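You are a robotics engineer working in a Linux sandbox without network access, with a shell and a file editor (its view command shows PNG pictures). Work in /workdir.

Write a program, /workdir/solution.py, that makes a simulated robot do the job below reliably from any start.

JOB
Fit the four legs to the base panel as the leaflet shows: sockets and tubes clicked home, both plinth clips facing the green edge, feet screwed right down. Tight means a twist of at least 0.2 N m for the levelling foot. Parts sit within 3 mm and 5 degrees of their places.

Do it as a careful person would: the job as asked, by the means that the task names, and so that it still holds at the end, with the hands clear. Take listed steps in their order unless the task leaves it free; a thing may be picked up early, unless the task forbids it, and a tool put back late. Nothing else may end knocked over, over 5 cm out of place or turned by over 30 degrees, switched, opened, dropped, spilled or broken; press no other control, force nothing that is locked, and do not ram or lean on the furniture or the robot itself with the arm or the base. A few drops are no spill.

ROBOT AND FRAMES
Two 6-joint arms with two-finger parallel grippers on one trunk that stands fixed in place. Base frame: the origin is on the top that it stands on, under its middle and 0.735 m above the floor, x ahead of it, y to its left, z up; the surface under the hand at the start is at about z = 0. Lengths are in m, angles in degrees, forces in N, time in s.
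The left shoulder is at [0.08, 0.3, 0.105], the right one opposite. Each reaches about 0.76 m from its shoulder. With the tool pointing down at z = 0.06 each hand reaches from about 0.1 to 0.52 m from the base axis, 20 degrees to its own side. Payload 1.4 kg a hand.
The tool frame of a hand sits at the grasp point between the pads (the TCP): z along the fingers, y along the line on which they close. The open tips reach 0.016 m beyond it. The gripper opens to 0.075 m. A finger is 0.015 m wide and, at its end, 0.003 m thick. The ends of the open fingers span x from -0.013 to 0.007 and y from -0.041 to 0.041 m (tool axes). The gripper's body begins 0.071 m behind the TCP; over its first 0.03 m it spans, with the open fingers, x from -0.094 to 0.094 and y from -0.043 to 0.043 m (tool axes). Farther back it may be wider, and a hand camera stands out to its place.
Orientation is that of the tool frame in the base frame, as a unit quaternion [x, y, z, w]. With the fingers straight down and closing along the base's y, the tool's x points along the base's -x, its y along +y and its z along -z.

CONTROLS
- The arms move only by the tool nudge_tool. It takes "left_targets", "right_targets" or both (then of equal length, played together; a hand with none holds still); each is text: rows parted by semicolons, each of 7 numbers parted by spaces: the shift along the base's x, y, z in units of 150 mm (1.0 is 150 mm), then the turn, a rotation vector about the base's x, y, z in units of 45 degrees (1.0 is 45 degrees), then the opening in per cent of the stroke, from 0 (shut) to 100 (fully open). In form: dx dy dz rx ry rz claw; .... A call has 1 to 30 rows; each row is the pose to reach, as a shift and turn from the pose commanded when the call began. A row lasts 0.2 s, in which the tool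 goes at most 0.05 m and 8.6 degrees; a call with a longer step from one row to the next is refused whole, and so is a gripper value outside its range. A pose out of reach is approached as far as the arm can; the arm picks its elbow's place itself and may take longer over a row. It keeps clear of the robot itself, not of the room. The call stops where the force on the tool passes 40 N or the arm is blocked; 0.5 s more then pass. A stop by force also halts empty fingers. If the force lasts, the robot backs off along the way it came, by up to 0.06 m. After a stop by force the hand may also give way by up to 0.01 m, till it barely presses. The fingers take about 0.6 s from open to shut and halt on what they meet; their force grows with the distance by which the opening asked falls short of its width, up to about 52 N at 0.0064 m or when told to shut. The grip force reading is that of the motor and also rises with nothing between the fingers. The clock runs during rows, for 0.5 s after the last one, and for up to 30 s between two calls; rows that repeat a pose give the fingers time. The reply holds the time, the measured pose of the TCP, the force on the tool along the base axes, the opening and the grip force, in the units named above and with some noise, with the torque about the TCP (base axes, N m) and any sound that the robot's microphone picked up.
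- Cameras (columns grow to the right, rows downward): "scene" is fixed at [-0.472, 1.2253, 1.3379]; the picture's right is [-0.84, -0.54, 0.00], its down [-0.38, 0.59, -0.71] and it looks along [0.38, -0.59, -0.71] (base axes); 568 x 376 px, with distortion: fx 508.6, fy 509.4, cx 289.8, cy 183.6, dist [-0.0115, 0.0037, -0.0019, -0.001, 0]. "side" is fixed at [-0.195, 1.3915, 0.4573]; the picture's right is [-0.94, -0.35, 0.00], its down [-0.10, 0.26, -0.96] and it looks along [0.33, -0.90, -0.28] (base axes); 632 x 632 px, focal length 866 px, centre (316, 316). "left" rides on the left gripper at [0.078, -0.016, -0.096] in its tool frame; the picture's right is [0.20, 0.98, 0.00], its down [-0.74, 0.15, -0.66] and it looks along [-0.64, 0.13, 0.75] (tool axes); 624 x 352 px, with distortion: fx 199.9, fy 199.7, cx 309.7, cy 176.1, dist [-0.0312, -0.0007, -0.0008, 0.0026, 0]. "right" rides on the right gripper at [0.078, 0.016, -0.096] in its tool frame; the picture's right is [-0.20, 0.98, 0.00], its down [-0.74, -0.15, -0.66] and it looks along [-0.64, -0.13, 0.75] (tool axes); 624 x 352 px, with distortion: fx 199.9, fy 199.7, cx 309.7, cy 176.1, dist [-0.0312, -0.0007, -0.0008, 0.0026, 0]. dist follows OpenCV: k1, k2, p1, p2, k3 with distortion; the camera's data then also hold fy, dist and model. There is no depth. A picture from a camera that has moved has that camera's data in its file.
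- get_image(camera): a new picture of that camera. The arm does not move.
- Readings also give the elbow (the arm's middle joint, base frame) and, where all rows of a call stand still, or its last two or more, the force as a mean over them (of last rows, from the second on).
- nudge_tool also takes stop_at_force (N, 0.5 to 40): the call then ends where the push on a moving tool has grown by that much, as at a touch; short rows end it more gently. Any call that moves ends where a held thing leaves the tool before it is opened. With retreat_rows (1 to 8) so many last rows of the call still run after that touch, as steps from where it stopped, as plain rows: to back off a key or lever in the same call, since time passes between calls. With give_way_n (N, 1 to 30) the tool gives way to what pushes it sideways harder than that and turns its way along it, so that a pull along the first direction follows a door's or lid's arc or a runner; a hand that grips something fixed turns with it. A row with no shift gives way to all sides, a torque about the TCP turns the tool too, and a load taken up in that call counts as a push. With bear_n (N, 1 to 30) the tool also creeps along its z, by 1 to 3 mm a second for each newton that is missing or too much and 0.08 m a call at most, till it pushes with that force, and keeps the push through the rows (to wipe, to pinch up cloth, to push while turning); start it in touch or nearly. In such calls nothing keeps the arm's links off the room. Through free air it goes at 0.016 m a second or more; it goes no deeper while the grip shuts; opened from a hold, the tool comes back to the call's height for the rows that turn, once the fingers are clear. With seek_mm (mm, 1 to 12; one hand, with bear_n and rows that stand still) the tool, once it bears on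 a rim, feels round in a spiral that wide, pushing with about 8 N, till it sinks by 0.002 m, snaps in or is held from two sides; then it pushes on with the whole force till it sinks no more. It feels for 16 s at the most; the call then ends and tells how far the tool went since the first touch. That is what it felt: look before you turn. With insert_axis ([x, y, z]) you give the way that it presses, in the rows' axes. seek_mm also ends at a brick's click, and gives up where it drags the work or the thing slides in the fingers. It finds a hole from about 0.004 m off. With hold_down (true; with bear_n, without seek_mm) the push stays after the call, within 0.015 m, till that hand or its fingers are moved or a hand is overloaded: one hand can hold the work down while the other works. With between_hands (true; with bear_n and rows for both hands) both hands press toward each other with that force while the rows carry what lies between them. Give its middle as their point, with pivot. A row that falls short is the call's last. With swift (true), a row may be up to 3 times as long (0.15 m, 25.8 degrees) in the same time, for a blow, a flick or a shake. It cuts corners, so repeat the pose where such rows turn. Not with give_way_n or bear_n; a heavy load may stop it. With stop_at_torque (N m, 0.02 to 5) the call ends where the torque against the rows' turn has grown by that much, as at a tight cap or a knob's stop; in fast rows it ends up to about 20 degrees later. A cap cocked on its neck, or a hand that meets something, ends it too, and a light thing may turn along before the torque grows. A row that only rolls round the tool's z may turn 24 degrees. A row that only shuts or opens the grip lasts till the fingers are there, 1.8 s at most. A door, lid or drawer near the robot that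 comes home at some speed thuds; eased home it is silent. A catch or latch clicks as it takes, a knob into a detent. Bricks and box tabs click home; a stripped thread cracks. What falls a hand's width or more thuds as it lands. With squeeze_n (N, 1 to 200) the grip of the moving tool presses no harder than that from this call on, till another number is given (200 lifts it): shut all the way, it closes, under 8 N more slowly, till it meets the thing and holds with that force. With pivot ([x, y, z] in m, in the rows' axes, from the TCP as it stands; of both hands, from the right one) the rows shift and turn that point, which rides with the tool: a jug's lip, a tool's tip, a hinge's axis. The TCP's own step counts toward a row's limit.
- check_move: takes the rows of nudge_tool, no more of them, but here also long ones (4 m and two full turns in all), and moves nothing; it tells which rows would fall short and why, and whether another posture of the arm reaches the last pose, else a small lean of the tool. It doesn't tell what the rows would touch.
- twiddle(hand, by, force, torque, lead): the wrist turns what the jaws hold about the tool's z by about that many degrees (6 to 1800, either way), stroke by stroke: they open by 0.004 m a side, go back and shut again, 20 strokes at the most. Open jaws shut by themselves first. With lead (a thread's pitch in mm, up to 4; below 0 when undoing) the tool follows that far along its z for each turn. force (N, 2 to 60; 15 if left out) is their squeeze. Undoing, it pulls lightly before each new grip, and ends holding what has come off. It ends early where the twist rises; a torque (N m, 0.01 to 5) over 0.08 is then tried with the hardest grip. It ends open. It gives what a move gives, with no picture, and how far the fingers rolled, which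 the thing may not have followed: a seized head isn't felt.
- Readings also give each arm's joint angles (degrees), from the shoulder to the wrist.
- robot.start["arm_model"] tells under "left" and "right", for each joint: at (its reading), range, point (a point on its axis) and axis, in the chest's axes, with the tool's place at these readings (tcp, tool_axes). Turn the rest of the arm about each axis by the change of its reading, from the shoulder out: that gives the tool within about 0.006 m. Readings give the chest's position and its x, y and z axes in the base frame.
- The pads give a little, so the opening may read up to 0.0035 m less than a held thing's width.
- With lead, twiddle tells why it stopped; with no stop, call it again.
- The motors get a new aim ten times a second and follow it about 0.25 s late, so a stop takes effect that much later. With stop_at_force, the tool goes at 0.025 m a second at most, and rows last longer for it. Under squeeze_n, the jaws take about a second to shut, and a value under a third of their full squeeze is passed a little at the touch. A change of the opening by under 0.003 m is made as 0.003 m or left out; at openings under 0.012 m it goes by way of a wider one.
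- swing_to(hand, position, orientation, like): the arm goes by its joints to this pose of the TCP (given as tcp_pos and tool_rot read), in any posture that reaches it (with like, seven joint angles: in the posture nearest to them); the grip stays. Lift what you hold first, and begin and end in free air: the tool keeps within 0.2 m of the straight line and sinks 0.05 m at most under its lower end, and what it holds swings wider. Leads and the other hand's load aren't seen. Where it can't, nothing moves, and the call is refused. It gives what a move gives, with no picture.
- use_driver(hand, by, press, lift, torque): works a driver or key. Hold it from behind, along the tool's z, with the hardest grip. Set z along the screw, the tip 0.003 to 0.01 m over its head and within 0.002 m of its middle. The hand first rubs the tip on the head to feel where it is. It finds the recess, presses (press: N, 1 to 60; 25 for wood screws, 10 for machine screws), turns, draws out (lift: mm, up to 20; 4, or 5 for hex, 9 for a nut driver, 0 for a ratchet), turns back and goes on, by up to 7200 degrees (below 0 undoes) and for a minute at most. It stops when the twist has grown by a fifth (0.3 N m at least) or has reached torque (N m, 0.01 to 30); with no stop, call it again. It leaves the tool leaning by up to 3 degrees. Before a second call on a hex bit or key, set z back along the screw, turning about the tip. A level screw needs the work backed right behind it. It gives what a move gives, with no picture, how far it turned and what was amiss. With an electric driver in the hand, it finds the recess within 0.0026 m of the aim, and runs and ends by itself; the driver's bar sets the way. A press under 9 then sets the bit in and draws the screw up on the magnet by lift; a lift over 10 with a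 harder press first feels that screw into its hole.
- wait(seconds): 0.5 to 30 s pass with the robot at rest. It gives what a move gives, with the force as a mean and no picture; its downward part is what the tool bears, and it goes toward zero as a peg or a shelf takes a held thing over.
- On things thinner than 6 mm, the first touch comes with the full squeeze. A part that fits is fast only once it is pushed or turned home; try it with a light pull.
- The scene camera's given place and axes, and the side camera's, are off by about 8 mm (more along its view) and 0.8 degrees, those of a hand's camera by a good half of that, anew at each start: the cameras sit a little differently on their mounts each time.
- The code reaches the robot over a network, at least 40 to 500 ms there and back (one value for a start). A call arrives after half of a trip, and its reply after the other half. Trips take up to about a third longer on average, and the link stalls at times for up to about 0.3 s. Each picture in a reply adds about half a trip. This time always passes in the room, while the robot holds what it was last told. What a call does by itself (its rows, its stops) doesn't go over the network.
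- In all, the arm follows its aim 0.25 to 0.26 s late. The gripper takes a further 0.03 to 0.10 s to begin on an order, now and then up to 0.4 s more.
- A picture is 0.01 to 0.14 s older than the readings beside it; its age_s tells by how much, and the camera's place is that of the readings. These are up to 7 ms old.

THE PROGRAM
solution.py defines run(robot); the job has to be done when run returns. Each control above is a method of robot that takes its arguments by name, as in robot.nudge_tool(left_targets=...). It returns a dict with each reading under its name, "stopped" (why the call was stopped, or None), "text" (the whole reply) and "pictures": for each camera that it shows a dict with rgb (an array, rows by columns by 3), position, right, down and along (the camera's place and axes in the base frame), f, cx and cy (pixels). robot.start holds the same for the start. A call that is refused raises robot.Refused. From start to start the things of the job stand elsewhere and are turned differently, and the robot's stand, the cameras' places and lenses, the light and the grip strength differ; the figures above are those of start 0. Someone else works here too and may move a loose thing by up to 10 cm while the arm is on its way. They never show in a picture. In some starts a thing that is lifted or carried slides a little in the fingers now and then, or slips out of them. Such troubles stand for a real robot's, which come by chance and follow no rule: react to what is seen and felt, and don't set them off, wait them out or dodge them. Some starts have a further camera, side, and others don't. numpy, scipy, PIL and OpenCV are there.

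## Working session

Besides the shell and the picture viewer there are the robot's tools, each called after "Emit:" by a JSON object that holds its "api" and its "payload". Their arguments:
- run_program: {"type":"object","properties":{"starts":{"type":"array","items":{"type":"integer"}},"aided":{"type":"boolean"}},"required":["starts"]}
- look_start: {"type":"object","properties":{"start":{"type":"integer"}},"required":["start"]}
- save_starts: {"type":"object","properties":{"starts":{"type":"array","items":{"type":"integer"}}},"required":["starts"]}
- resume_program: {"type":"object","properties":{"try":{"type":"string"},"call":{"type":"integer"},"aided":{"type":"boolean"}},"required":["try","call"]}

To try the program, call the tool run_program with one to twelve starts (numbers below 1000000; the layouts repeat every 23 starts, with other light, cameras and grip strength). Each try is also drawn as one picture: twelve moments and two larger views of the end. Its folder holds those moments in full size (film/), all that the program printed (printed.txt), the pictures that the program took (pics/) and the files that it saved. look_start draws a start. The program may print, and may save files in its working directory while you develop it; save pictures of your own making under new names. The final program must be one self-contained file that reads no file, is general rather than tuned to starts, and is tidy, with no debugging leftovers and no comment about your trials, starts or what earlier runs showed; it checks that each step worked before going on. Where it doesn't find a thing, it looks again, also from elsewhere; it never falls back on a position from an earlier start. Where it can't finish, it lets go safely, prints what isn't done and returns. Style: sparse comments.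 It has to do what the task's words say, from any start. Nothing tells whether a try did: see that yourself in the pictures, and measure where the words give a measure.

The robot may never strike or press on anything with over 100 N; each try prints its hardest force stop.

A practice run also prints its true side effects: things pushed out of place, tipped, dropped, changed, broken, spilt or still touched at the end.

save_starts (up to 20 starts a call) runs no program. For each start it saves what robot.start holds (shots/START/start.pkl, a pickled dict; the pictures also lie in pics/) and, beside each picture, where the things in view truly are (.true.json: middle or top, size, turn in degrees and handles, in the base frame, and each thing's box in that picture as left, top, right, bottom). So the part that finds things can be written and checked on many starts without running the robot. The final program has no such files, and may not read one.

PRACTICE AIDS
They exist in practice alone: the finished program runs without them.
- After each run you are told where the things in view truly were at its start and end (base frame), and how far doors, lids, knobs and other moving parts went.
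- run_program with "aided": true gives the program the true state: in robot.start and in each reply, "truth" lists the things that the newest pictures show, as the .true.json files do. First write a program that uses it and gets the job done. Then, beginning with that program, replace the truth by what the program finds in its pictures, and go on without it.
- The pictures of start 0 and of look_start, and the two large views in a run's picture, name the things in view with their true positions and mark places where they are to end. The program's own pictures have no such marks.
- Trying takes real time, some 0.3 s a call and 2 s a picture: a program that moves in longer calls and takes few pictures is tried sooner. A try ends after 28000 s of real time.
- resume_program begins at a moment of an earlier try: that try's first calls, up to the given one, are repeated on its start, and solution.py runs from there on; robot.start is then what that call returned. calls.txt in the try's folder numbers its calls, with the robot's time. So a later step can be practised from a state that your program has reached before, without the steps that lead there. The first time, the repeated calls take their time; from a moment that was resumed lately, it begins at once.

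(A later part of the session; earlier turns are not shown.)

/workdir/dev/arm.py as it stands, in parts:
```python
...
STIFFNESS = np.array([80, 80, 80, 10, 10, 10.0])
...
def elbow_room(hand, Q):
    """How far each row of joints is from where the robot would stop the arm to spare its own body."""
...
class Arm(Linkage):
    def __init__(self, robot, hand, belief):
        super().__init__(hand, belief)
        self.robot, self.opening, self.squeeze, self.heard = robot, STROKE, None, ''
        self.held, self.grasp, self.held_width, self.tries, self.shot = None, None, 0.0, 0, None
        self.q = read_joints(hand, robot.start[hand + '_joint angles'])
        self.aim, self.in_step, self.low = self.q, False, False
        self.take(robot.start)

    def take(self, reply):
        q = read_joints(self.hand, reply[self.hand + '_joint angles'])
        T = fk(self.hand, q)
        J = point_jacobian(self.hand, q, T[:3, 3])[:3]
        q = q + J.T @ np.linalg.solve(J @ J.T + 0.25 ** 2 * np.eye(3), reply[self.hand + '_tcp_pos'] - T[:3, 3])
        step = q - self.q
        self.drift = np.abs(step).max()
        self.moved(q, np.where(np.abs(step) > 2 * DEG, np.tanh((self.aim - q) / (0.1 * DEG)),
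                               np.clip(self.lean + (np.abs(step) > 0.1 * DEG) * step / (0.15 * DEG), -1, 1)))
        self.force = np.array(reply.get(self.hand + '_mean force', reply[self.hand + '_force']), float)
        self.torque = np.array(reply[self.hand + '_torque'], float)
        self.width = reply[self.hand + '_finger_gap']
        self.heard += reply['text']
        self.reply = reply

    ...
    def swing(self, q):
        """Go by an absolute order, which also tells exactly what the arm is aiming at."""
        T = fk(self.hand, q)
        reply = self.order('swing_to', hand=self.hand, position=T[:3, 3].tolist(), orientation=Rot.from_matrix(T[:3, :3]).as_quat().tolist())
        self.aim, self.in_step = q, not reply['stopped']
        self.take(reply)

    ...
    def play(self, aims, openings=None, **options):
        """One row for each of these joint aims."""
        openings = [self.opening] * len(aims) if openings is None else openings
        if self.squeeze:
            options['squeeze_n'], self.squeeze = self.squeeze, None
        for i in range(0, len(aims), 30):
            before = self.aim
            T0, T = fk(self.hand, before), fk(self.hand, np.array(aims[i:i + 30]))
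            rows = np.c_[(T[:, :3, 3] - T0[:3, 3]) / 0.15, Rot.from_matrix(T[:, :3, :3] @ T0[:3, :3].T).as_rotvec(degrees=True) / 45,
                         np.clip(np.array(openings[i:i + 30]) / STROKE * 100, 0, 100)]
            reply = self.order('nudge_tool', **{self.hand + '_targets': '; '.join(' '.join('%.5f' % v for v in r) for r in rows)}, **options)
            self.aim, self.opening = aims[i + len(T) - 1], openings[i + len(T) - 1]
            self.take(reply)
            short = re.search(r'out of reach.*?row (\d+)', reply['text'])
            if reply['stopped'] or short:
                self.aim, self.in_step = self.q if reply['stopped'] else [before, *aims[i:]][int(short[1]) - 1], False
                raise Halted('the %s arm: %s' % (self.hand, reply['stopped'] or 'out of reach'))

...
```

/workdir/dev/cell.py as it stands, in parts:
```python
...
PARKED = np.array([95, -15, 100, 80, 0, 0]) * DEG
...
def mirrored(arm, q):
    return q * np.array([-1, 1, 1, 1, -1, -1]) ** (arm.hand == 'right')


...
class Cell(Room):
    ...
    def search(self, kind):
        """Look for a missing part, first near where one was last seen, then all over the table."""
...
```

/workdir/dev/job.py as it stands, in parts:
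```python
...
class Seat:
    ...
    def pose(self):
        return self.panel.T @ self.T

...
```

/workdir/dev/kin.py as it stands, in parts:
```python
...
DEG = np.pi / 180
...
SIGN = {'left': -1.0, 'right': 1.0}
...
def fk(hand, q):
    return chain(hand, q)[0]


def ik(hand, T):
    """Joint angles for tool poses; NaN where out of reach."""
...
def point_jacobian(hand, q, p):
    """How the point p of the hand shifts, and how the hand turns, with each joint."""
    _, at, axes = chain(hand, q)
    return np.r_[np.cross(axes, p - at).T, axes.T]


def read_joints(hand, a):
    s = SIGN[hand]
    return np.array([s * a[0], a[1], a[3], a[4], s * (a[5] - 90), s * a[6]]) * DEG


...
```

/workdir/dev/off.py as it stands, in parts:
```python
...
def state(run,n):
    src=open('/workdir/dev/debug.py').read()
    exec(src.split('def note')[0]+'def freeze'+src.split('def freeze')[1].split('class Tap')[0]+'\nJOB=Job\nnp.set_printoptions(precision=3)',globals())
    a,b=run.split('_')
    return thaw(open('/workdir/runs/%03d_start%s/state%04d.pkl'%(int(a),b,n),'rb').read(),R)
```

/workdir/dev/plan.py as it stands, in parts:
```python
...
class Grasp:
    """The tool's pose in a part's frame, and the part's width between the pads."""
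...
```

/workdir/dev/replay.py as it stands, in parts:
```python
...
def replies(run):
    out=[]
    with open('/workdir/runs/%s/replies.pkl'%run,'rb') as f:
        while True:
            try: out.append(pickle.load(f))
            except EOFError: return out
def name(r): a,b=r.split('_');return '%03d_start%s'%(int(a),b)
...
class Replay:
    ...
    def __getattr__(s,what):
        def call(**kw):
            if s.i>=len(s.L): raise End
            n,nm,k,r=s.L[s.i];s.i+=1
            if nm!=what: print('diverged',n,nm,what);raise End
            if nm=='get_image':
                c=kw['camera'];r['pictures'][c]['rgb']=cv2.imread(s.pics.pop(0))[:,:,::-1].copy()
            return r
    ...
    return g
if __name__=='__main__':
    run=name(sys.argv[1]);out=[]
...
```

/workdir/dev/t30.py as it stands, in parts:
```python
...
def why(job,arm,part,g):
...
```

```bash
cd /workdir/dev; export OMP_NUM_THREADS=1 OPENBLAS_NUM_THREADS=1; cat > t34.py <<'E'
# aim tracking: reconstruct commanded pose from the calls, compare with lag implied by force
from off import *
from replay import replies,name
def track(run):
    L=replies(name(run));cmd={};out=[]
    for n,nm,kw,r in L:
        if nm=='get_image': continue
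        for h in SIGN:
            q=read_joints(h,r[h+'_joint angles'])
            act=False
            if nm=='swing_to' and kw['hand']==h: cmd[h]=pose(Rot.from_quat(kw['orientation']).as_matrix(),kw['position']);act=True
            if nm=='nudge_tool' and h+'_targets' in kw and h in cmd:
                v=np.array(kw[h+'_targets'].split(';')[-1].split(),float);act=True
                cmd[h]=pose(Rot.from_rotvec(v[3:6]*45,degrees=True).as_matrix()@cmd[h][:3,:3],cmd[h][:3,3]+v[:3]*.15)
                if r['stopped']: cmd[h]=fk(h,q)
            if act:
                T=fk(h,q);J=point_jacobian(h,q,T[:3,3]);F=np.r_[r.get(h+'_mean force',r[h+'_force']),r[h+'_torque']]
                out.append((n,h,nm,q,ik(h,cmd[h])-q,-J.T@F/STIFFNESS,r['text'],T[:3,3]-r[h+'_tcp_pos']))
    return out
if __name__=='__main__':
    a,b=map(int,sys.argv[2:4])
    for n,h,nm,q,lag,fl,text,d in track(sys.argv[1]):
        if a<=n<=b: print(n,h[0],nm[:2],(q/DEG).round(0),(lag/DEG).round(1),(fl/DEG).round(1),((lag-fl)/DEG).round(1),(d*1e3).round(1),'%.0f'%(elbow_room(h,q[None])[0]*1e3))
E
python3 t34.py 21_10 456 500
```

```text
458 r nu [-95. -15. 100.  81.   0.   0.] [-0.4 -0.4  1.1  0.1  0.5 -1.1] [-0.1  0.1  0.3  1.8  0.7 -0.4] [-0.3 -0.5  0.7 -1.6 -0.2 -0.7] [0.3 0.2 0.5] 73
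459 l nu [ 81.  24.  93.  79.  13. -33.] [-0.1  0.1 -0.4 -0.   0.5 -1.2] [-0.1 -0.1 -0.3 -1.8  1.  -0.8] [-0.1  0.2 -0.   1.7 -0.5 -0.4] [0.1 0.2 0. ] 133
463 l nu [ 80.  25. 103.  67.  13. -34.] [-0.4  0.5  0.9 -0.4  0.1 -1. ] [-0.   0.2  0.1 -0.7 -0.3 -0.1] [-0.4  0.3  0.8  0.4  0.5 -0.9] [ 0.1 -0.2 -0.2] 124
464 l nu [ 80.  25. 103.  67.  13. -34.] [-0.6  0.4  1.  -0.1  0.1 -1.4] [-0.2  0.1  0.2  0.8  0.7 -0.3] [-0.5  0.3  0.8 -0.9 -0.6 -1.1] [ 0.1  0.3 -0.1] 124
468 l nu [ 80.  25. 103.  67.  13. -35.] [-0.4  0.4  0.8 -0.1  0.1 -0.9] [-0.1  0.3  0.2 -0.2  0.2 -0.2] [-0.3  0.1  0.6  0.1 -0.1 -0.8] [-0.1  0.2 -0.2] 123
470 l nu [ 80.  23.  99.  73.  13. -35.] [-0.1 -1.5 -0.3  1.2 -0.  -0.1] [ 0.1 -0.2  0.1  1.8 -0.2  0.4] [-0.1 -1.4 -0.4 -0.6  0.2 -0.5] [ 0.1 -0.2 -0.2] 126
473 l nu [-51. -48. 151.  35. -61. -44.] [-1.4  1.  -0.1  0.3 -2.5 -3.1] [ 0.1  0.   0.3  1.3 -0.4 -0.1] [-1.5  1.  -0.4 -1.  -2.1 -3. ] [-0.   0.  -0.1] 37
477 l nu [-51. -48. 155.  32. -61. -44.] [-1.2  1.4 -0.1  0.  -1.6 -2.8] [ 0.1 -0.   0.  -0.3 -0.2 -0.3] [-1.2  1.4 -0.1  0.3 -1.5 -2.5] [ 0.1  0.  -0.2] 31
480 l nu [-51. -49. 155.  30. -61. -44.] [-0.6  1.2 -0.4  0.4 -0.3 -3.1] [ 0.1 -0.1 -0.1 -0.2 -0.2 -0.4] [-0.7  1.3 -0.4  0.7 -0.1 -2.7] [ 0.2 -0.3  0.2] 37
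481 l nu [-51. -51. 157.  30. -61. -43.] [-1.   1.2 -0.2  0.6 -0.6 -1.6] [ 0.2  0.   0.1  0.5 -0.9  0.3] [-1.3  1.1 -0.3  0.1  0.4 -1.9] [ 0.   0.  -0.1] 31
482 l nu [-52. -53. 157.  29. -61. -42.] [-0.6  0.6 -0.2 -0.5 -0.2 -0.8] [0.  0.  0.1 0.7 0.1 0. ] [-0.6  0.6 -0.3 -1.3 -0.3 -0.9] [-0.2  0.  -0.3] 33
483 l nu [-51. -52. 157.  29. -61. -42.] [-0.3  1.  -0.3  1.4 -0.2 -1.7] [0.  0.1 0.3 1.5 0.1 0.3] [-0.3  0.9 -0.6 -0.1 -0.4 -2.1] [ 0.1 -0.2  0. ] 33
484 l nu [-51. -53. 157.  28. -60. -41.] [-0.5  1.3 -0.5  0.6  0.  -1.3] [ 0.2  0.   0.1  0.4 -0.4  0. ] [-0.7  1.3 -0.6  0.2  0.5 -1.4] [-0.1  0.3 -0.1] 31
485 l nu [-50. -54. 157.  28. -60. -41.] [-0.5  1.  -0.4  0.4 -0.6 -2. ] [ 0.2  0.   0.2  0.5 -0.7  0.2] [-0.7  1.  -0.5 -0.1  0.2 -2.2] [-0.   0.1 -0.1] 32
486 l nu [-50. -53. 158.  28. -59. -41.] [-0.7  1.1 -0.5  0.5 -0.6 -1.7] [ 0.2  0.   0.   0.  -0.7  0.2] [-0.9  1.1 -0.5  0.4  0.1 -1.9] [-0.1 -0.2 -0.1] 32
487 l nu [-49. -53. 157.  28. -58. -40.] [-0.6  1.  -1.2  0.4 -0.1 -1.1] [ 0.2 -0.  -0.   0.1 -1.1  0.3] [-0.8  1.  -1.2  0.3  1.  -1.4] [-0.1  0.4 -0. ] 31
488 l nu [-49. -53. 157.  28. -58. -40.] [-0.5  1.1 -1.6  0.5 -0.5 -1.6] [-0.  -0.2 -0.6 -2.7 -0.7 -0.2] [-0.5  1.3 -1.   3.1  0.2 -1.4] [-0.  -0.1  0.1] 31
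489 l nu [-48. -54. 157.  28. -58. -40.] [-0.6  1.1 -1.9  0.4 -0.4 -1.9] [-0.1 -0.2 -0.6 -1.7 -0.1 -0.1] [-0.5  1.3 -1.4  2.1 -0.3 -1.8] [ 0.2  0.3 -0.3] 33
490 l nu [-49. -54. 157.  28. -58. -39.] [-0.8  1.4 -1.8  0.4 -0.2 -1.1] [-0.2 -0.1 -0.3 -0.9  0.4 -0.1] [-0.6  1.5 -1.5  1.2 -0.6 -1. ] [0.2 0.3 0.3] 33
491 l nu [-49. -54. 157.  28. -57. -39.] [-1.   1.4 -0.5  0.4 -0.4 -1.9] [-0.2  0.2  0.2 -0.   1.7 -0.3] [-0.8  1.3 -0.7  0.4 -2.1 -1.7] [ 0.1  0.3 -0.2] 32
494 l nu [-49. -53. 157.  28. -57. -39.] [-0.3  0.9 -0.4  0.4 -0.3 -1.9] [ 0.  -0.  -0.1  0.1 -0.3  0.1] [-0.4  1.  -0.3  0.3 -0.1 -2. ] [ 0.2 -0.   0.1] 32
495 l nu [-48. -55. 157.  28. -57. -39.] [-0.7  1.1 -0.4  0.4 -0.4 -2.2] [ 0.2  0.1  0.2  0.3 -0.4 -0.1] [-0.9  1.  -0.5  0.1 -0.  -2.2] [-0.  -0.1  0.1] 34
496 l nu [-48. -54. 157.  28. -56. -38.] [-1.3  1.5 -0.4  0.4 -0.7 -1.4] [-0.   0.1  0.2  0.2  0.5  0.1] [-1.2  1.4 -0.5  0.2 -1.3 -1.5] [-0.  -0.2  0.1] 32
497 l nu [-47. -54. 157.  28. -56. -38.] [-1.2  1.3 -0.4  0.5 -0.9 -3. ] [ 0.1  0.1  0.1  0.3 -0.3 -0. ] [-1.3  1.3 -0.5  0.2 -0.7 -3. ] [0.1 0.3 0.2] 33
498 l nu [-47. -54. 157.  28. -55. -38.] [-1.2  1.  -0.4  0.4 -0.6 -2.1] [ 0.1 -0.  -0.  -0.6 -0.2 -0.2] [-1.3  1.  -0.3  0.9 -0.4 -1.9] [-0.1 -0.3  0.2] 32
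499 l nu [-49. -54. 157.  28. -56. -38.] [-1.   1.2 -0.4  0.3 -1.8 -2.5] [-0.   0.1  0.1 -0.4  0.4 -0.4] [-1.   1.2 -0.4  0.7 -2.2 -2.1] [ 0.  -0.1  0.2] 30
500 l nu [-48. -56. 159.  26. -56. -35.] [-0.6  1.  -0.3 -0.1 -0.5 -1. ] [ 0.1  0.1  0.3  1.1 -0.3  0.1] [-0.7  1.  -0.6 -1.1 -0.3 -1.1] [-0.  -0.  -0.1] 28
```

```bash
cd /workdir/dev; export OMP_NUM_THREADS=1 OPENBLAS_NUM_THREADS=1; cat > t35.py <<'E'
from t34 import *
for run in sys.argv[1:]:
    O=track(run);print('==',run)
    for h in SIGN:
        R=[(n,nm,(lag-fl)/DEG,point_jacobian(h,q,fk(h,q)[:3,3])[:3,:3]@(lag-fl)[:3]*1e3,t) for n,hh,nm,q,lag,fl,t,d in O if hh==h and np.isfinite(lag).all()]
        print(h,'swings',[r[0] for r in R if r[1]=='swing_to'],'stops',[r[0] for r in R if 'stopped' in r[4] or 'reach' in r[4]])
        for i in range(0,len(R),40):
            c=R[i:i+40];print('  ',c[0][0],np.median([r[2] for r in c],0).round(1),end=' |')
        print()
E
python3 t35.py 21_10 21_18 21_8 | cut -c1-1500
```

```text
== 21_10
left swings [1] stops []
   1 [ 0.1  0.2  0.1 -0.4  0.   0. ] |   112 [ 0.   0.2  0.   0.  -0.1 -0.1] |   352 [-0.3 -0.5  0.7 -1.3  0.2 -2. ] |   459 [-1.   1.  -0.5  0.2 -0.4 -1.5] |   517 [-1.   0.9 -0.5  0.  -0.5 -1.4] |   564 [-1.   1.  -0.4  0.1 -0.1 -1.5] |   610 [-1.2  0.8 -0.4  0.3 -0.7 -1.4] |   660 [-1.3  0.9 -0.5  0.2 -0.5 -1.4] |   708 [-0.5  0.9 -0.5  0.3  0.1 -1.8] |   759 [-0.7  0.9 -0.5  0.1 -0.  -1.6] |   808 [-1.   0.9 -0.6  0.1 -0.4 -2. ] |   855 [-0.6  0.1 -0.3  0.2  0.1 -0.7] |   929 [-0.6 -0.1 -0.3  0.3 -0.2 -1.1] |   1045 [-0.8 -0.2 -0.4 -0.5 -0.4 -1.3] |   1092 [-0.7 -0.2 -0.4 -0.4 -0.2 -1.2] |   1138 [-0.6 -0.2 -0.4 -0.2 -0.1 -0.9] |
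right swings [2, 322] stops [315]
   2 [-0.   0.   0.1 -0.  -0.   0.2] |   234 [ 0.  -0.3  0.1 -0.3 -0.1 -0.1] |   294 [-0.   0.  -0.   0.  -0.1  0.1] |   439 [-0.  -0.   0.2 -1.  -0.2  0.1] |   1160 [ 0.1  1.  -0.2  3.1  0.   0.1] |   1234 [ 0.2  1.  -0.2  3.6  0.4  0.3] |   1301 [ 0.2  0.4 -0.   1.6 -0.1  0.3] |   1387 [ 0.1  0.4 -0.1  3.1  0.2  0.2] |   1476 [ 0.1  0.4 -0.2  2.5 -0.   0.3] |   1564 [ 0.1  0.3 -0.2  2.3  0.2  0.3] |   1650 [ 0.2  0.2 -0.3  2.5  0.2  0.2] |   1730 [ 0.1  0.6 -0.5  3.1  0.1  0.2] |   1819 [ 0.   0.8 -0.5  3.5  0.2  0.3] |   1904 [ 0.   0.6 -0.6  2.5  0.   0.3] |   1981 [ 0.1  0.9 -0.8  2.8  0.2  0.3] |
== 21_18
left swings [1] stops []
   1 [ 0.1 -0.1  0.1 -0.6  0.1  0.1] |   632 [ 0.1  0.3  0.  -0.   0.2  0.3] |   740 [ 0.1 -0.1  0.2 -0.6 -0.   0. ] |
right swings [2] stops []
   2 [-0.1  0.3  0.1  0.4  0.  -0.1] |   184 [-0.  -0.5  0.  -1.  -0.   0.3] |   248 [ 0.   0.1  0.1 -0.3 -0.2 -0.2] |   311 [-0.1 -0.3  0.2 -0.6 -0.3 -0.3] |   357 [ 0.  -0.3  0.1 -0.6 -0.6 -0.3] |   405 [-0.2 -0.3  0.2  0.3  0.  -0.1] |   451 [-0.1 -0.6  0.3 -0.7 -0.  -0.1] |   506 [-0.2 -0.3  0.1  0.1  0.3  0.1] |   575 [-0.1  0.2  0.3 -0.2  0.4  0. ] |   716 [ 0.1  0.7 -0.1  1.2 -0.  -0.4] |   813 [-0.   0.2  0.3 -0.5  0.1 -0.1] |   948 [-0.   0.9 -0.2  3.3  0.5 -0. ] |   1020 [0.  0.5 0.  2.5 0.3 0.1] |   1102 [-0.   0.4 -0.1  2.5  0.4  0. ] |   1195 [ 0.1  0.5 -0.   2.   0.2 -0. ] |   1281 [ 0.1  0.5 -0.1  2.   0.1  0.1] |   1370 [0.1 0.4 0.1 2.1 0.3 0.3] |   1457 [0.  0.1 0.4 1.1 0.2 0.3] |   1544 [0.  0.4 0.2 1.9 0.3 0.2] |   1634 [-0.   0.5 -0.   2.   0.  -0.1] |   1720 [ 0.1  0.5 -0.   1.7  0.1  0. ] |   1804 [-0.2  0.   0.2  0.9 -0.6  0.3] |
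== 21_8
left swings [1] stops []
   1 [-0.   0.1 -0.1 -0.5 -0.   0. ] |   113 [-0.1 -0.3  0.3 -1.  -0.1 -0.1] |   183 [ 0.1 -0.2  0.1  0.  -0.2 -0.2] |   255 [ 0.1  0.1 -0.   0.7  0.1 -0.1] |   330 [ 0.  -0.3  0.2 -0.3 -0.2  0.2] |   448 [ 0.1 -0.2  0.  -0.5 -0.1  0. ] |   597 [-0.  -0.2  0.  -0.6 -0.1  0.1] |
right swings [2] stops []
   2 [-0.   0.2  0.2 -0.6 -0.1 -0.1] |   473 [-0.  -0.   0.2 -0.3 -0.1 -0.1] |   661 [-0.   0.7 -0.   3.1 -0.  -0.1] |   728 [ 0.1  1.  -0.2  3.9 -0.1  0. ] |   804 [ 0.1  0.3 -0.2  1.8 -0.2  0.1] |   884 [ 0.1  0.7 -0.3  3.   0.1  0.1] |   971 [ 0.1  0.2 -0.4  2.3 -0.1  0.3] |   1059 [ 0.1  0.6 -0.4  2.9 -0.1  0.2] |   1148 [ 0.2  0.4 -0.1  2.7  0.1  0.2] |   1237 [ 0.2  0.4  0.1  2.3 -0.1  0.2] |   1324 [ 0.2  0.4  0.1  2.9 -0.2  0.4] |   1412 [0.2 0.4 0.2 3.4 0.1 0.4] |   1501 [0.1 0.3 0.2 3.1 0.  0.3] |
```

```bash
cd /workdir/runs; awk '$1>=405 && $1<=455' 021_start18/notes.txt | grep -v -E "fits" | cut -c1-150 | head -48;  awk '$1>=405 && $1<=800' 021_start18/notes.txt | grep -v -E "fits|align|in hand" | cut -c1-150 | head -50
```

```text
406 #284 gripped 0.0329 [0.464 -0.15 0.731 -0.071 0.143 0.565]
410 #288 in hand 0.0329 [-0.943 -0.005 -0.968 0.213 -0.229 -0.145] True
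410 #288 deliver 2 2.446
410 #288 travel right [54.3 39.1 74.8 59.6 53.0 -101.8] 2
419 #292 in hand 0.0329 [-0.8 -0.2 -0.7 -1.5 0.0 1.1] True
422 #295 in hand 0.0329 [-0.9 -0.2 -0.7 -1.3 0.2 1.1] True
422 #295   align [-7.5 -1.2 1.0 -0.8 0.1 -0.1] [-0.5 -1.7 0.8 -1.2 0.6 -0.9]
423 #296   align [-2.0 3.4 0.4 0.6 -0.6 0.1] [-0.2 1.3 0.1 -0.4 1.5 0.5]
424 #297   align [-1.1 -1.9 0.7 0.1 -0.8 0.1] [-0.1 0.3 0.1 0.2 1.5 -0.1]
426 #298   align [-1.4 -2.3 0.6 -0.0 -0.8 0.1] [-0.1 -1.4 0.1 -1.2 1.5 -1.0]
427 #299   align [-1.3 2.5 0.5 0.2 -0.9 0.1] [-0.1 -0.5 0.1 -0.8 1.6 -0.5]
428 #300   align [-2.0 -3.7 0.7 -0.2 -0.9 0.1] [-0.1 -0.5 0.1 -0.2 1.6 0.1]
429 #301   align [-2.0 -4.1 0.7 -0.3 -0.9 0.1] [-0.1 -0.5 0.1 -1.6 1.7 -0.9]
430 #302   align [0.1 0.7 0.2 0.2 -1.1 0.1] [-0.1 -0.5 0.1 -1.3 1.4 -0.9]
431 #303   align [-1.0 1.6 0.1 0.1 -1.1 0.1] [-0.146 -0.463 0.123 -0.186 0.226 -0.805]
432 #304   align [-0.9 -0.9 0.2 -0.1 -1.1 0.1] [-0.085 -0.478 0.128 0.404 0.85 0.636]
433 #305   align [0.1 -1.1 0.2 0.0 -1.1 0.1] [-0.01 -0.495 0.145 -0.831 0.25 -0.054]
434 #306   align [-1.0 1.5 0.2 0.1 -1.1 0.1] [-0.104 -0.494 0.111 -0.555 0.238 -0.434]
437 #309 in hand 0.0329 [-0.933 -0.16 -0.511 -0.732 0.215 0.755] True
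437 #309   align [-0.4 1.9 0.3 0.2 -1.2 -0.0] [-0.107 -0.459 0.051 0.894 0.836 -0.136]
438 #310   align [-0.4 -0.8 0.3 -0.1 -1.1 -0.0] [-0.069 -0.445 0.041 0.838 0.229 -0.141]
439 #311   align [0.2 -2.3 0.4 -0.1 -1.1 0.0] [-0.014 -0.485 0.106 -0.04 0.25 0.356]
441 #312   align [0.2 2.4 0.1 0.2 -1.2 -0.0] [-0.042 -0.444 0.077 -0.157 0.229 -0.292]
442 #313   align [-0.4 -1.3 0.3 -0.1 -1.1 -0.0] [-0.066 -0.443 0.044 0.408 0.218 0.349]
443 #314   align [-0.7 -1.8 0.3 0.1 -1.1 0.0] [-0.1 -0.5 0.1 -1.1 0.2 -0.2]
444 #315   align [-0.2 1.7 0.2 0.2 -1.2 -0.0] [-0.071 -0.476 0.128 -0.752 0.231 -0.363]
445 #316   align [-0.8 -4.0 0.3 -0.5 -1.1 -0.0] [-0.078 -0.452 0.116 -0.118 0.223 -0.246]
446 #317   align [-1.5 -1.4 0.3 -0.2 -1.1 -0.0] [-0.154 -0.434 0.057 -0.901 0.214 -0.234]
447 #318   align [-0.9 -0.3 0.2 -0.1 -1.1 -0.0] [-0.1 -0.5 0.1 -1.1 0.9 -0.2]
448 #319   align [-1.0 -0.7 0.2 0.1 -1.1 -0.0] [-0.065 -0.469 0.13 -0.354 0.245 0.326]
449 #320   align [-0.7 -1.3 0.2 -0.0 -1.1 -0.0] [-0.042 -0.465 0.129 -0.371 0.235 -0.665]
452 #323 in hand 0.0329 [-0.911 -0.111 -0.261 0.012 0.423 0.322] True
452 #323   align [0.1 1.0 0.3 -0.0 -1.3 -0.2] [-0.064 -0.469 0.132 -0.615 0.24 -0.244]
453 #324   align [-0.2 -3.6 0.3 -0.3 -1.2 -0.2] [-0.037 -0.414 0.117 0.064 0.252 0.472]
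454 #325   align [-0.2 -2.5 0.3 -0.1 -1.2 -0.1] [-0.0 -0.5 0.1 -1.1 0.2 -0.1]
455 #326   align [-0.2 1.2 0.1 0.2 -1.3 -0.2] [-0.067 -0.407 0.128 -0.898 0.242 -0.452]
406 #284 gripped 0.0329 [0.464 -0.15 0.731 -0.071 0.143 0.565]
410 #288 deliver 2 2.446
410 #288 travel right [54.3 39.1 74.8 59.6 53.0 -101.8] 2
480 #349 hover [-0.7 -1.0 33.0 2.4 0.1]
483 #351 sunk [-0.3 -0.1 25.6 1.9 -0.9] [0.4 -0.9 1.2]
485 #352 tried [-0.4 -0.6 25.4 1.6 -0.0] [-0.8 -2.8 -0.2]
531 #395 hover [-0.2 -0.9 32.6 2.2 0.0]
534 #397 sunk [0.1 -0.0 25.8 1.7 -0.8] [-1.1 -2.0 1.4]
536 #398 tried [-0.1 0.6 26.0 1.6 -0.4] [-1.5 -3.5 0.0]
597 #455 hover [0.7 0.0 31.3 1.4 -0.8]
600 #457 sunk [1.2 0.6 25.7 1.0 -1.5] [-1.6 -2.2 1.4]
602 #458 tried [-0.5 0.8 25.9 1.4 -1.3] [-0.1 1.6 4.0]
637 #492 hover [-0.8 -0.5 33.7 1.6 -0.3]
640 #494 sunk [-0.2 -0.5 25.9 1.1 -1.1] [-0.9 -0.9 1.8]
642 #495 tried [-3.1 0.7 25.2 2.4 -1.2] [0.7 3.0 3.5]
642 #495 TROUBLE the tube does not go in
646 #498 deliver 2 2.433
646 #498 travel right [54.0 36.9 75.8 59.7 49.0 -104.9] 1
658 #510 hover [0.1 -0.0 32.1 1.5 0.2]
661 #512 sunk [0.2 0.7 25.6 1.0 -0.5] [-0.6 -0.1 1.3]
663 #513 tried [-2.0 0.1 25.5 1.6 -0.7] [-0.4 1.9 3.3]
674 #525 hover [0.1 -1.0 31.2 0.9 0.3]
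678 #527 sunk [0.1 -0.6 25.7 0.6 -0.2] [-0.8 -1.0 1.8]
680 #528 tried [-3.8 -0.5 25.0 2.1 -0.7] [-0.2 2.5 3.7]
688 #537 hover [-0.1 -1.3 33.6 1.0 0.3]
692 #539 sunk [0.1 -0.6 25.6 0.4 -0.5] [-1.2 -2.0 1.5]
693 #540 tried [-4.4 -0.2 25.1 2.2 -0.7] [-0.3 2.1 4.0]
714 #560 hover [0.3 -0.3 31.2 0.8 0.1]
716 #562 sunk [0.8 0.3 25.5 0.4 -0.6] [-1.5 -3.1 0.9]
718 #563 tried [-3.2 0.3 25.0 1.8 -0.7] [-0.1 2.4 3.8]
718 #563 TROUBLE the tube does not go in
722 #566 deliver 2 2.405
722 #566 put down 0.1911 [0.43 -0.15 0.017] [-1.0 0.0 0.0]
722 #566 travel right [26.5 9.4 116.4 20.3 15.5 17.6] 2
742 #581 choose [[5.9 5.5 14.4 3.6] [4.4 4.9 15.6 14.6] [4.4 4.6 14.1 4.4] [4.3 4.1 14.4 4.3]]
742 #581 reach right tube [0.427 -0.147 0.017] tilt -55
742 #581 travel right [26.5 6.7 112.7 30.4 12.7 19.5] 1
758 #593 gripped 0.0324 [1.2 -0.0 -0.4 0.4 0.4 -0.3]
762 #597 deliver 2 2.466
762 #597 travel right [54.3 38.4 75.7 58.8 53.1 -102.9] 2
780 #610 hover [-0.4 -1.1 32.3 0.6 0.7]
783 #612 sunk [0.3 -0.5 23.9 -0.1 -0.2] [-0.15 -0.91 0.46]
785 #613 tried [0.1 -1.2 21.8 0.3 -0.0] [0.12 0.44 0.98]
787 #614 push 3 [1.0 -1.4 2.0 -0.4 0.8] [1.5 0.0 1.0] 0.0324
789 #615 push 12 [2.2 -1.7 -2.7 -1.0 0.7] [0.4 0.9 11.3] 0.0324
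791 #616 push 17 [2.9 -1.3 -4.3 -1.4 0.6] [0.2 0.6 16.8] 0.0324
793 #617 said ['heard: snap']
793 #617 push 21.45 [4.2 -0.4 -6.5 -1.5 0.2] [-0.5 0.5 21.0] 0.0324
```

```bash
cd /workdir/dev; export OMP_NUM_THREADS=1 OPENBLAS_NUM_THREADS=1; cat > t36.py <<'E'
from t30 import *
import glob
n=sorted(glob.glob('/workdir/runs/021_start22/state*.pkl'))[-1][-8:-4]
job=state('21_22',int(n))
for a in job.arms: a.q=mirrored(a,PARKED)
p=[p for p in job.parts if p.kind=='socket' and p.parent is None][0];print(p.T.round(3))
for tilts in (range(-90,91,10),):
  for h in (0.015,0.02):
    O=[o for a in job.arms for t in tilts for o in why(job,a,p,Grasp(0.043,h,t,gape=0.014))]
    O.sort(key=lambda o:-o[0])
    for hand in SIGN:
        for o in [o for o in O if o[5]==hand][:4]: print(h,'%.0f m%.0f c%.0f e%.0f'%o[:4],*o[4:6],o[6].round())
print('wall')
O=[o for a in job.arms for t in range(-60,61,10) for s in (-1,1) for o in why(job,a,p,Grasp(0.005,0.022,t,aside=s*0.0193,gape=0.017))]
O.sort(key=lambda o:-o[0])
for hand in SIGN:
    for o in [o for o in O if o[5]==hand][:4]: print('%.0f m%.0f c%.0f e%.0f'%o[:4],*o[4:6],o[6].round())
E
python3 t36.py; python3 - <<'E'
import cv2
im=cv2.imread('/workdir/shots/22/pics/000_scene.png');print(im.shape)
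E
ls /workdir/shots/22/pics
```

```text
[[-0.828 -0.357 -0.431  0.149]
 [ 0.313 -0.934  0.172  0.332]
 [-0.464  0.007  0.886  0.022]
 [ 0.     0.     0.     1.   ]]
0.015 -6 m-3 c-4 e0 -70 left [  2.  18. 131.  77.  -7.  17.]
0.015 -6 m-2 c-4 e-0 -60 left [ 18.  13. 131.  77.   2.  21.]
0.015 -8 m-1 c-6 e-2 -60 left [ 11.  10. 132.  75.  -2.  21.]
0.015 -8 m-2 c-6 e-2 -70 left [ -5.  15. 133.  76. -11.  16.]
0.015 -7 m-4 c-4 e0 -60 right [ 74.  63.  44.  43. -23. 122.]
0.015 -16 m-13 c-10 e-6 -60 right [ 76.  54.  64.  23. -17. 131.]
0.015 -17 m-14 c-14 e-10 -50 right [ 78.  57.  52.  39.  -8. 132.]
0.015 -30 m-6 c-28 e-1 -70 right [ 72.  61.  54.  28. -32. 124.]
0.02 -6 m-3 c-4 e-0 -60 left [ 19.  12. 131.  78.   2.  22.]
0.02 -7 m-4 c-4 e0 -60 left [ 25.  15. 130.  79.   6.  22.]
0.02 -8 m-2 c-6 e-2 -60 left [ 11.   9. 132.  76.  -2.  21.]
0.02 -8 m-5 c-6 e-2 -70 left [  9.  19. 129.  80.  -3.  19.]
0.02 -8 m-4 c-6 e-2 -60 right [ 74.  63.  43.  44. -23. 122.]
0.02 -13 m-6 c-11 e-3 -70 right [ 73.  60.  54.  29. -32. 124.]
0.02 -17 m-14 c-12 e-8 -60 right [ 76.  53.  64.  24. -16. 132.]
0.02 -19 m-14 c-17 e-13 -50 right [ 78.  57.  51.  40.  -8. 132.]
wall
-2 m1 c0 e4 -50 left [ 26.   4. 134.  74.   1.  28.]
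-3 m2 c-1 e3 -50 left [ 19.   0. 135.  73.  -2.  28.]
-4 m4 c-2 e2 -40 left [ 23.  -9. 138.  70.   1.  31.]
-4 m-0 c-2 e2 -50 left [ 33.   7. 133.  75.   5.  27.]
-16 m-13 c-0 e4 -60 right [ 75.  57.  55.  30. -17. 131.]
-16 m-13 c-10 e-3 -50 right [ 77.  63.  39.  47.  -9. 131.]
-21 m-6 c-19 e-15 -50 right [ 78.  62.  40.  53. -13. 124.]
-23 m-6 c-21 e-17 -60 right [ 76.  57.  55.  37. -22. 124.]
(376, 568, 3)
000_left.json
000_left.png
000_left.true.json
000_right.json
000_right.png
000_right.true.json
000_scene.json
000_scene.png
000_scene.true.json
000_side.json
000_side.png
000_side.true.json
```

```bash
cd /workdir/runs; python3 - <<'E'
import glob,re,numpy as np,collections
R=collections.defaultdict(list)
for f in sorted(glob.glob('021_*/notes.txt')+glob.glob('020_*/notes.txt')):
    if 'start5' in f: continue
    L=[l for l in open(f)]
    for i,l in enumerate(L):
        w=l.split()
        if len(w)<3: continue
        if w[2]=='reach': kind=w[4]
        if w[2]=='sunk':
            v=np.array(re.search(r'\[(.*?)\]',l)[1].split(),float)
            n=L[i+1].split()
            if n[2]=='tried':
                u=np.array(re.search(r'\[(.*?)\]',L[i+1])[1].split(),float)
                H={'socket':12,'tube':27.5,'foot':28.5,'clip':79.5 if v[2]>60 else 46}[kind]
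                R[kind+str(H)].append((round(np.hypot(*v[:2]),1),u[2]<H-4.5,f[9:11]))
            else: R[kind+' skipped'].append((round(np.hypot(*v[:2]),1),False,f[9:11]))
for k,v in R.items(): print(k,len(v),'ok',sorted(a for a,b,c in v if b)[-12:],'fail',[(a,c) for a,b,c in v if not b])
E
grep -h -A3 "foot" 021_start14/notes.txt | grep -c .; for s in 14 1; do awk '$3=="stroke"{t+=$4; if($5<3) u+=$4} $3=="deliver"{t=0;u=0} $3=="twists" && $4>"[0.17" && t>0 {printf "%d/%d ", u,t; t=-99999}' 021_start$s/notes.txt; echo; done
```

```text
clip79.5 19 ok [np.float64(0.8), np.float64(0.9), np.float64(1.0), np.float64(1.0), np.float64(1.0), np.float64(1.0), np.float64(1.1), np.float64(1.2), np.float64(1.2), np.float64(1.3), np.float64(1.5), np.float64(2.8)] fail []
clip46 19 ok [np.float64(0.6), np.float64(0.7), np.float64(0.8), np.float64(0.8), np.float64(0.8), np.float64(0.9), np.float64(0.9), np.float64(1.0), np.float64(1.1), np.float64(1.3), np.float64(1.4), np.float64(2.1)] fail []
foot28.5 17 ok [np.float64(0.5), np.float64(0.5), np.float64(0.6), np.float64(0.7), np.float64(0.7), np.float64(0.7), np.float64(0.8), np.float64(0.9), np.float64(0.9), np.float64(0.9), np.float64(0.9), np.float64(2.1)] fail []
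socket12 44 ok [np.float64(0.6), np.float64(0.6), np.float64(0.6), np.float64(0.6), np.float64(0.7), np.float64(0.7), np.float64(0.7), np.float64(0.8), np.float64(0.9), np.float64(0.9), np.float64(0.9), np.float64(1.1)] fail [(np.float64(2.0), '18')]
tube27.5 48 ok [np.float64(0.8), np.float64(0.9), np.float64(0.9), np.float64(0.9), np.float64(0.9), np.float64(0.9), np.float64(1.1), np.float64(1.1), np.float64(1.2), np.float64(1.3), np.float64(1.3), np.float64(1.6)] fail [(np.float64(0.3), '1/'), (np.float64(0.4), '14'), (np.float64(0.3), '14'), (np.float64(0.3), '18'), (np.float64(0.1), '18'), (np.float64(1.3), '18'), (np.float64(0.5), '18'), (np.float64(0.7), '18'), (np.float64(0.6), '18'), (np.float64(0.6), '18'), (np.float64(0.9), '18'), (np.float64(1.1), '4/')]
tube skipped 10 ok [] fail [(np.float64(2.9), '10'), (np.float64(3.7), '10'), (np.float64(3.9), '10'), (np.float64(3.2), '10'), (np.float64(4.4), '10'), (np.float64(4.6), '10'), (np.float64(7.0), '10'), (np.float64(4.3), '10'), (np.float64(2.3), '10'), (np.float64(3.2), '10')]
520
1310/1470 1300/1460 1270/1510 1370/1450 
1420/1500 1310/1470 1300/1440 
```

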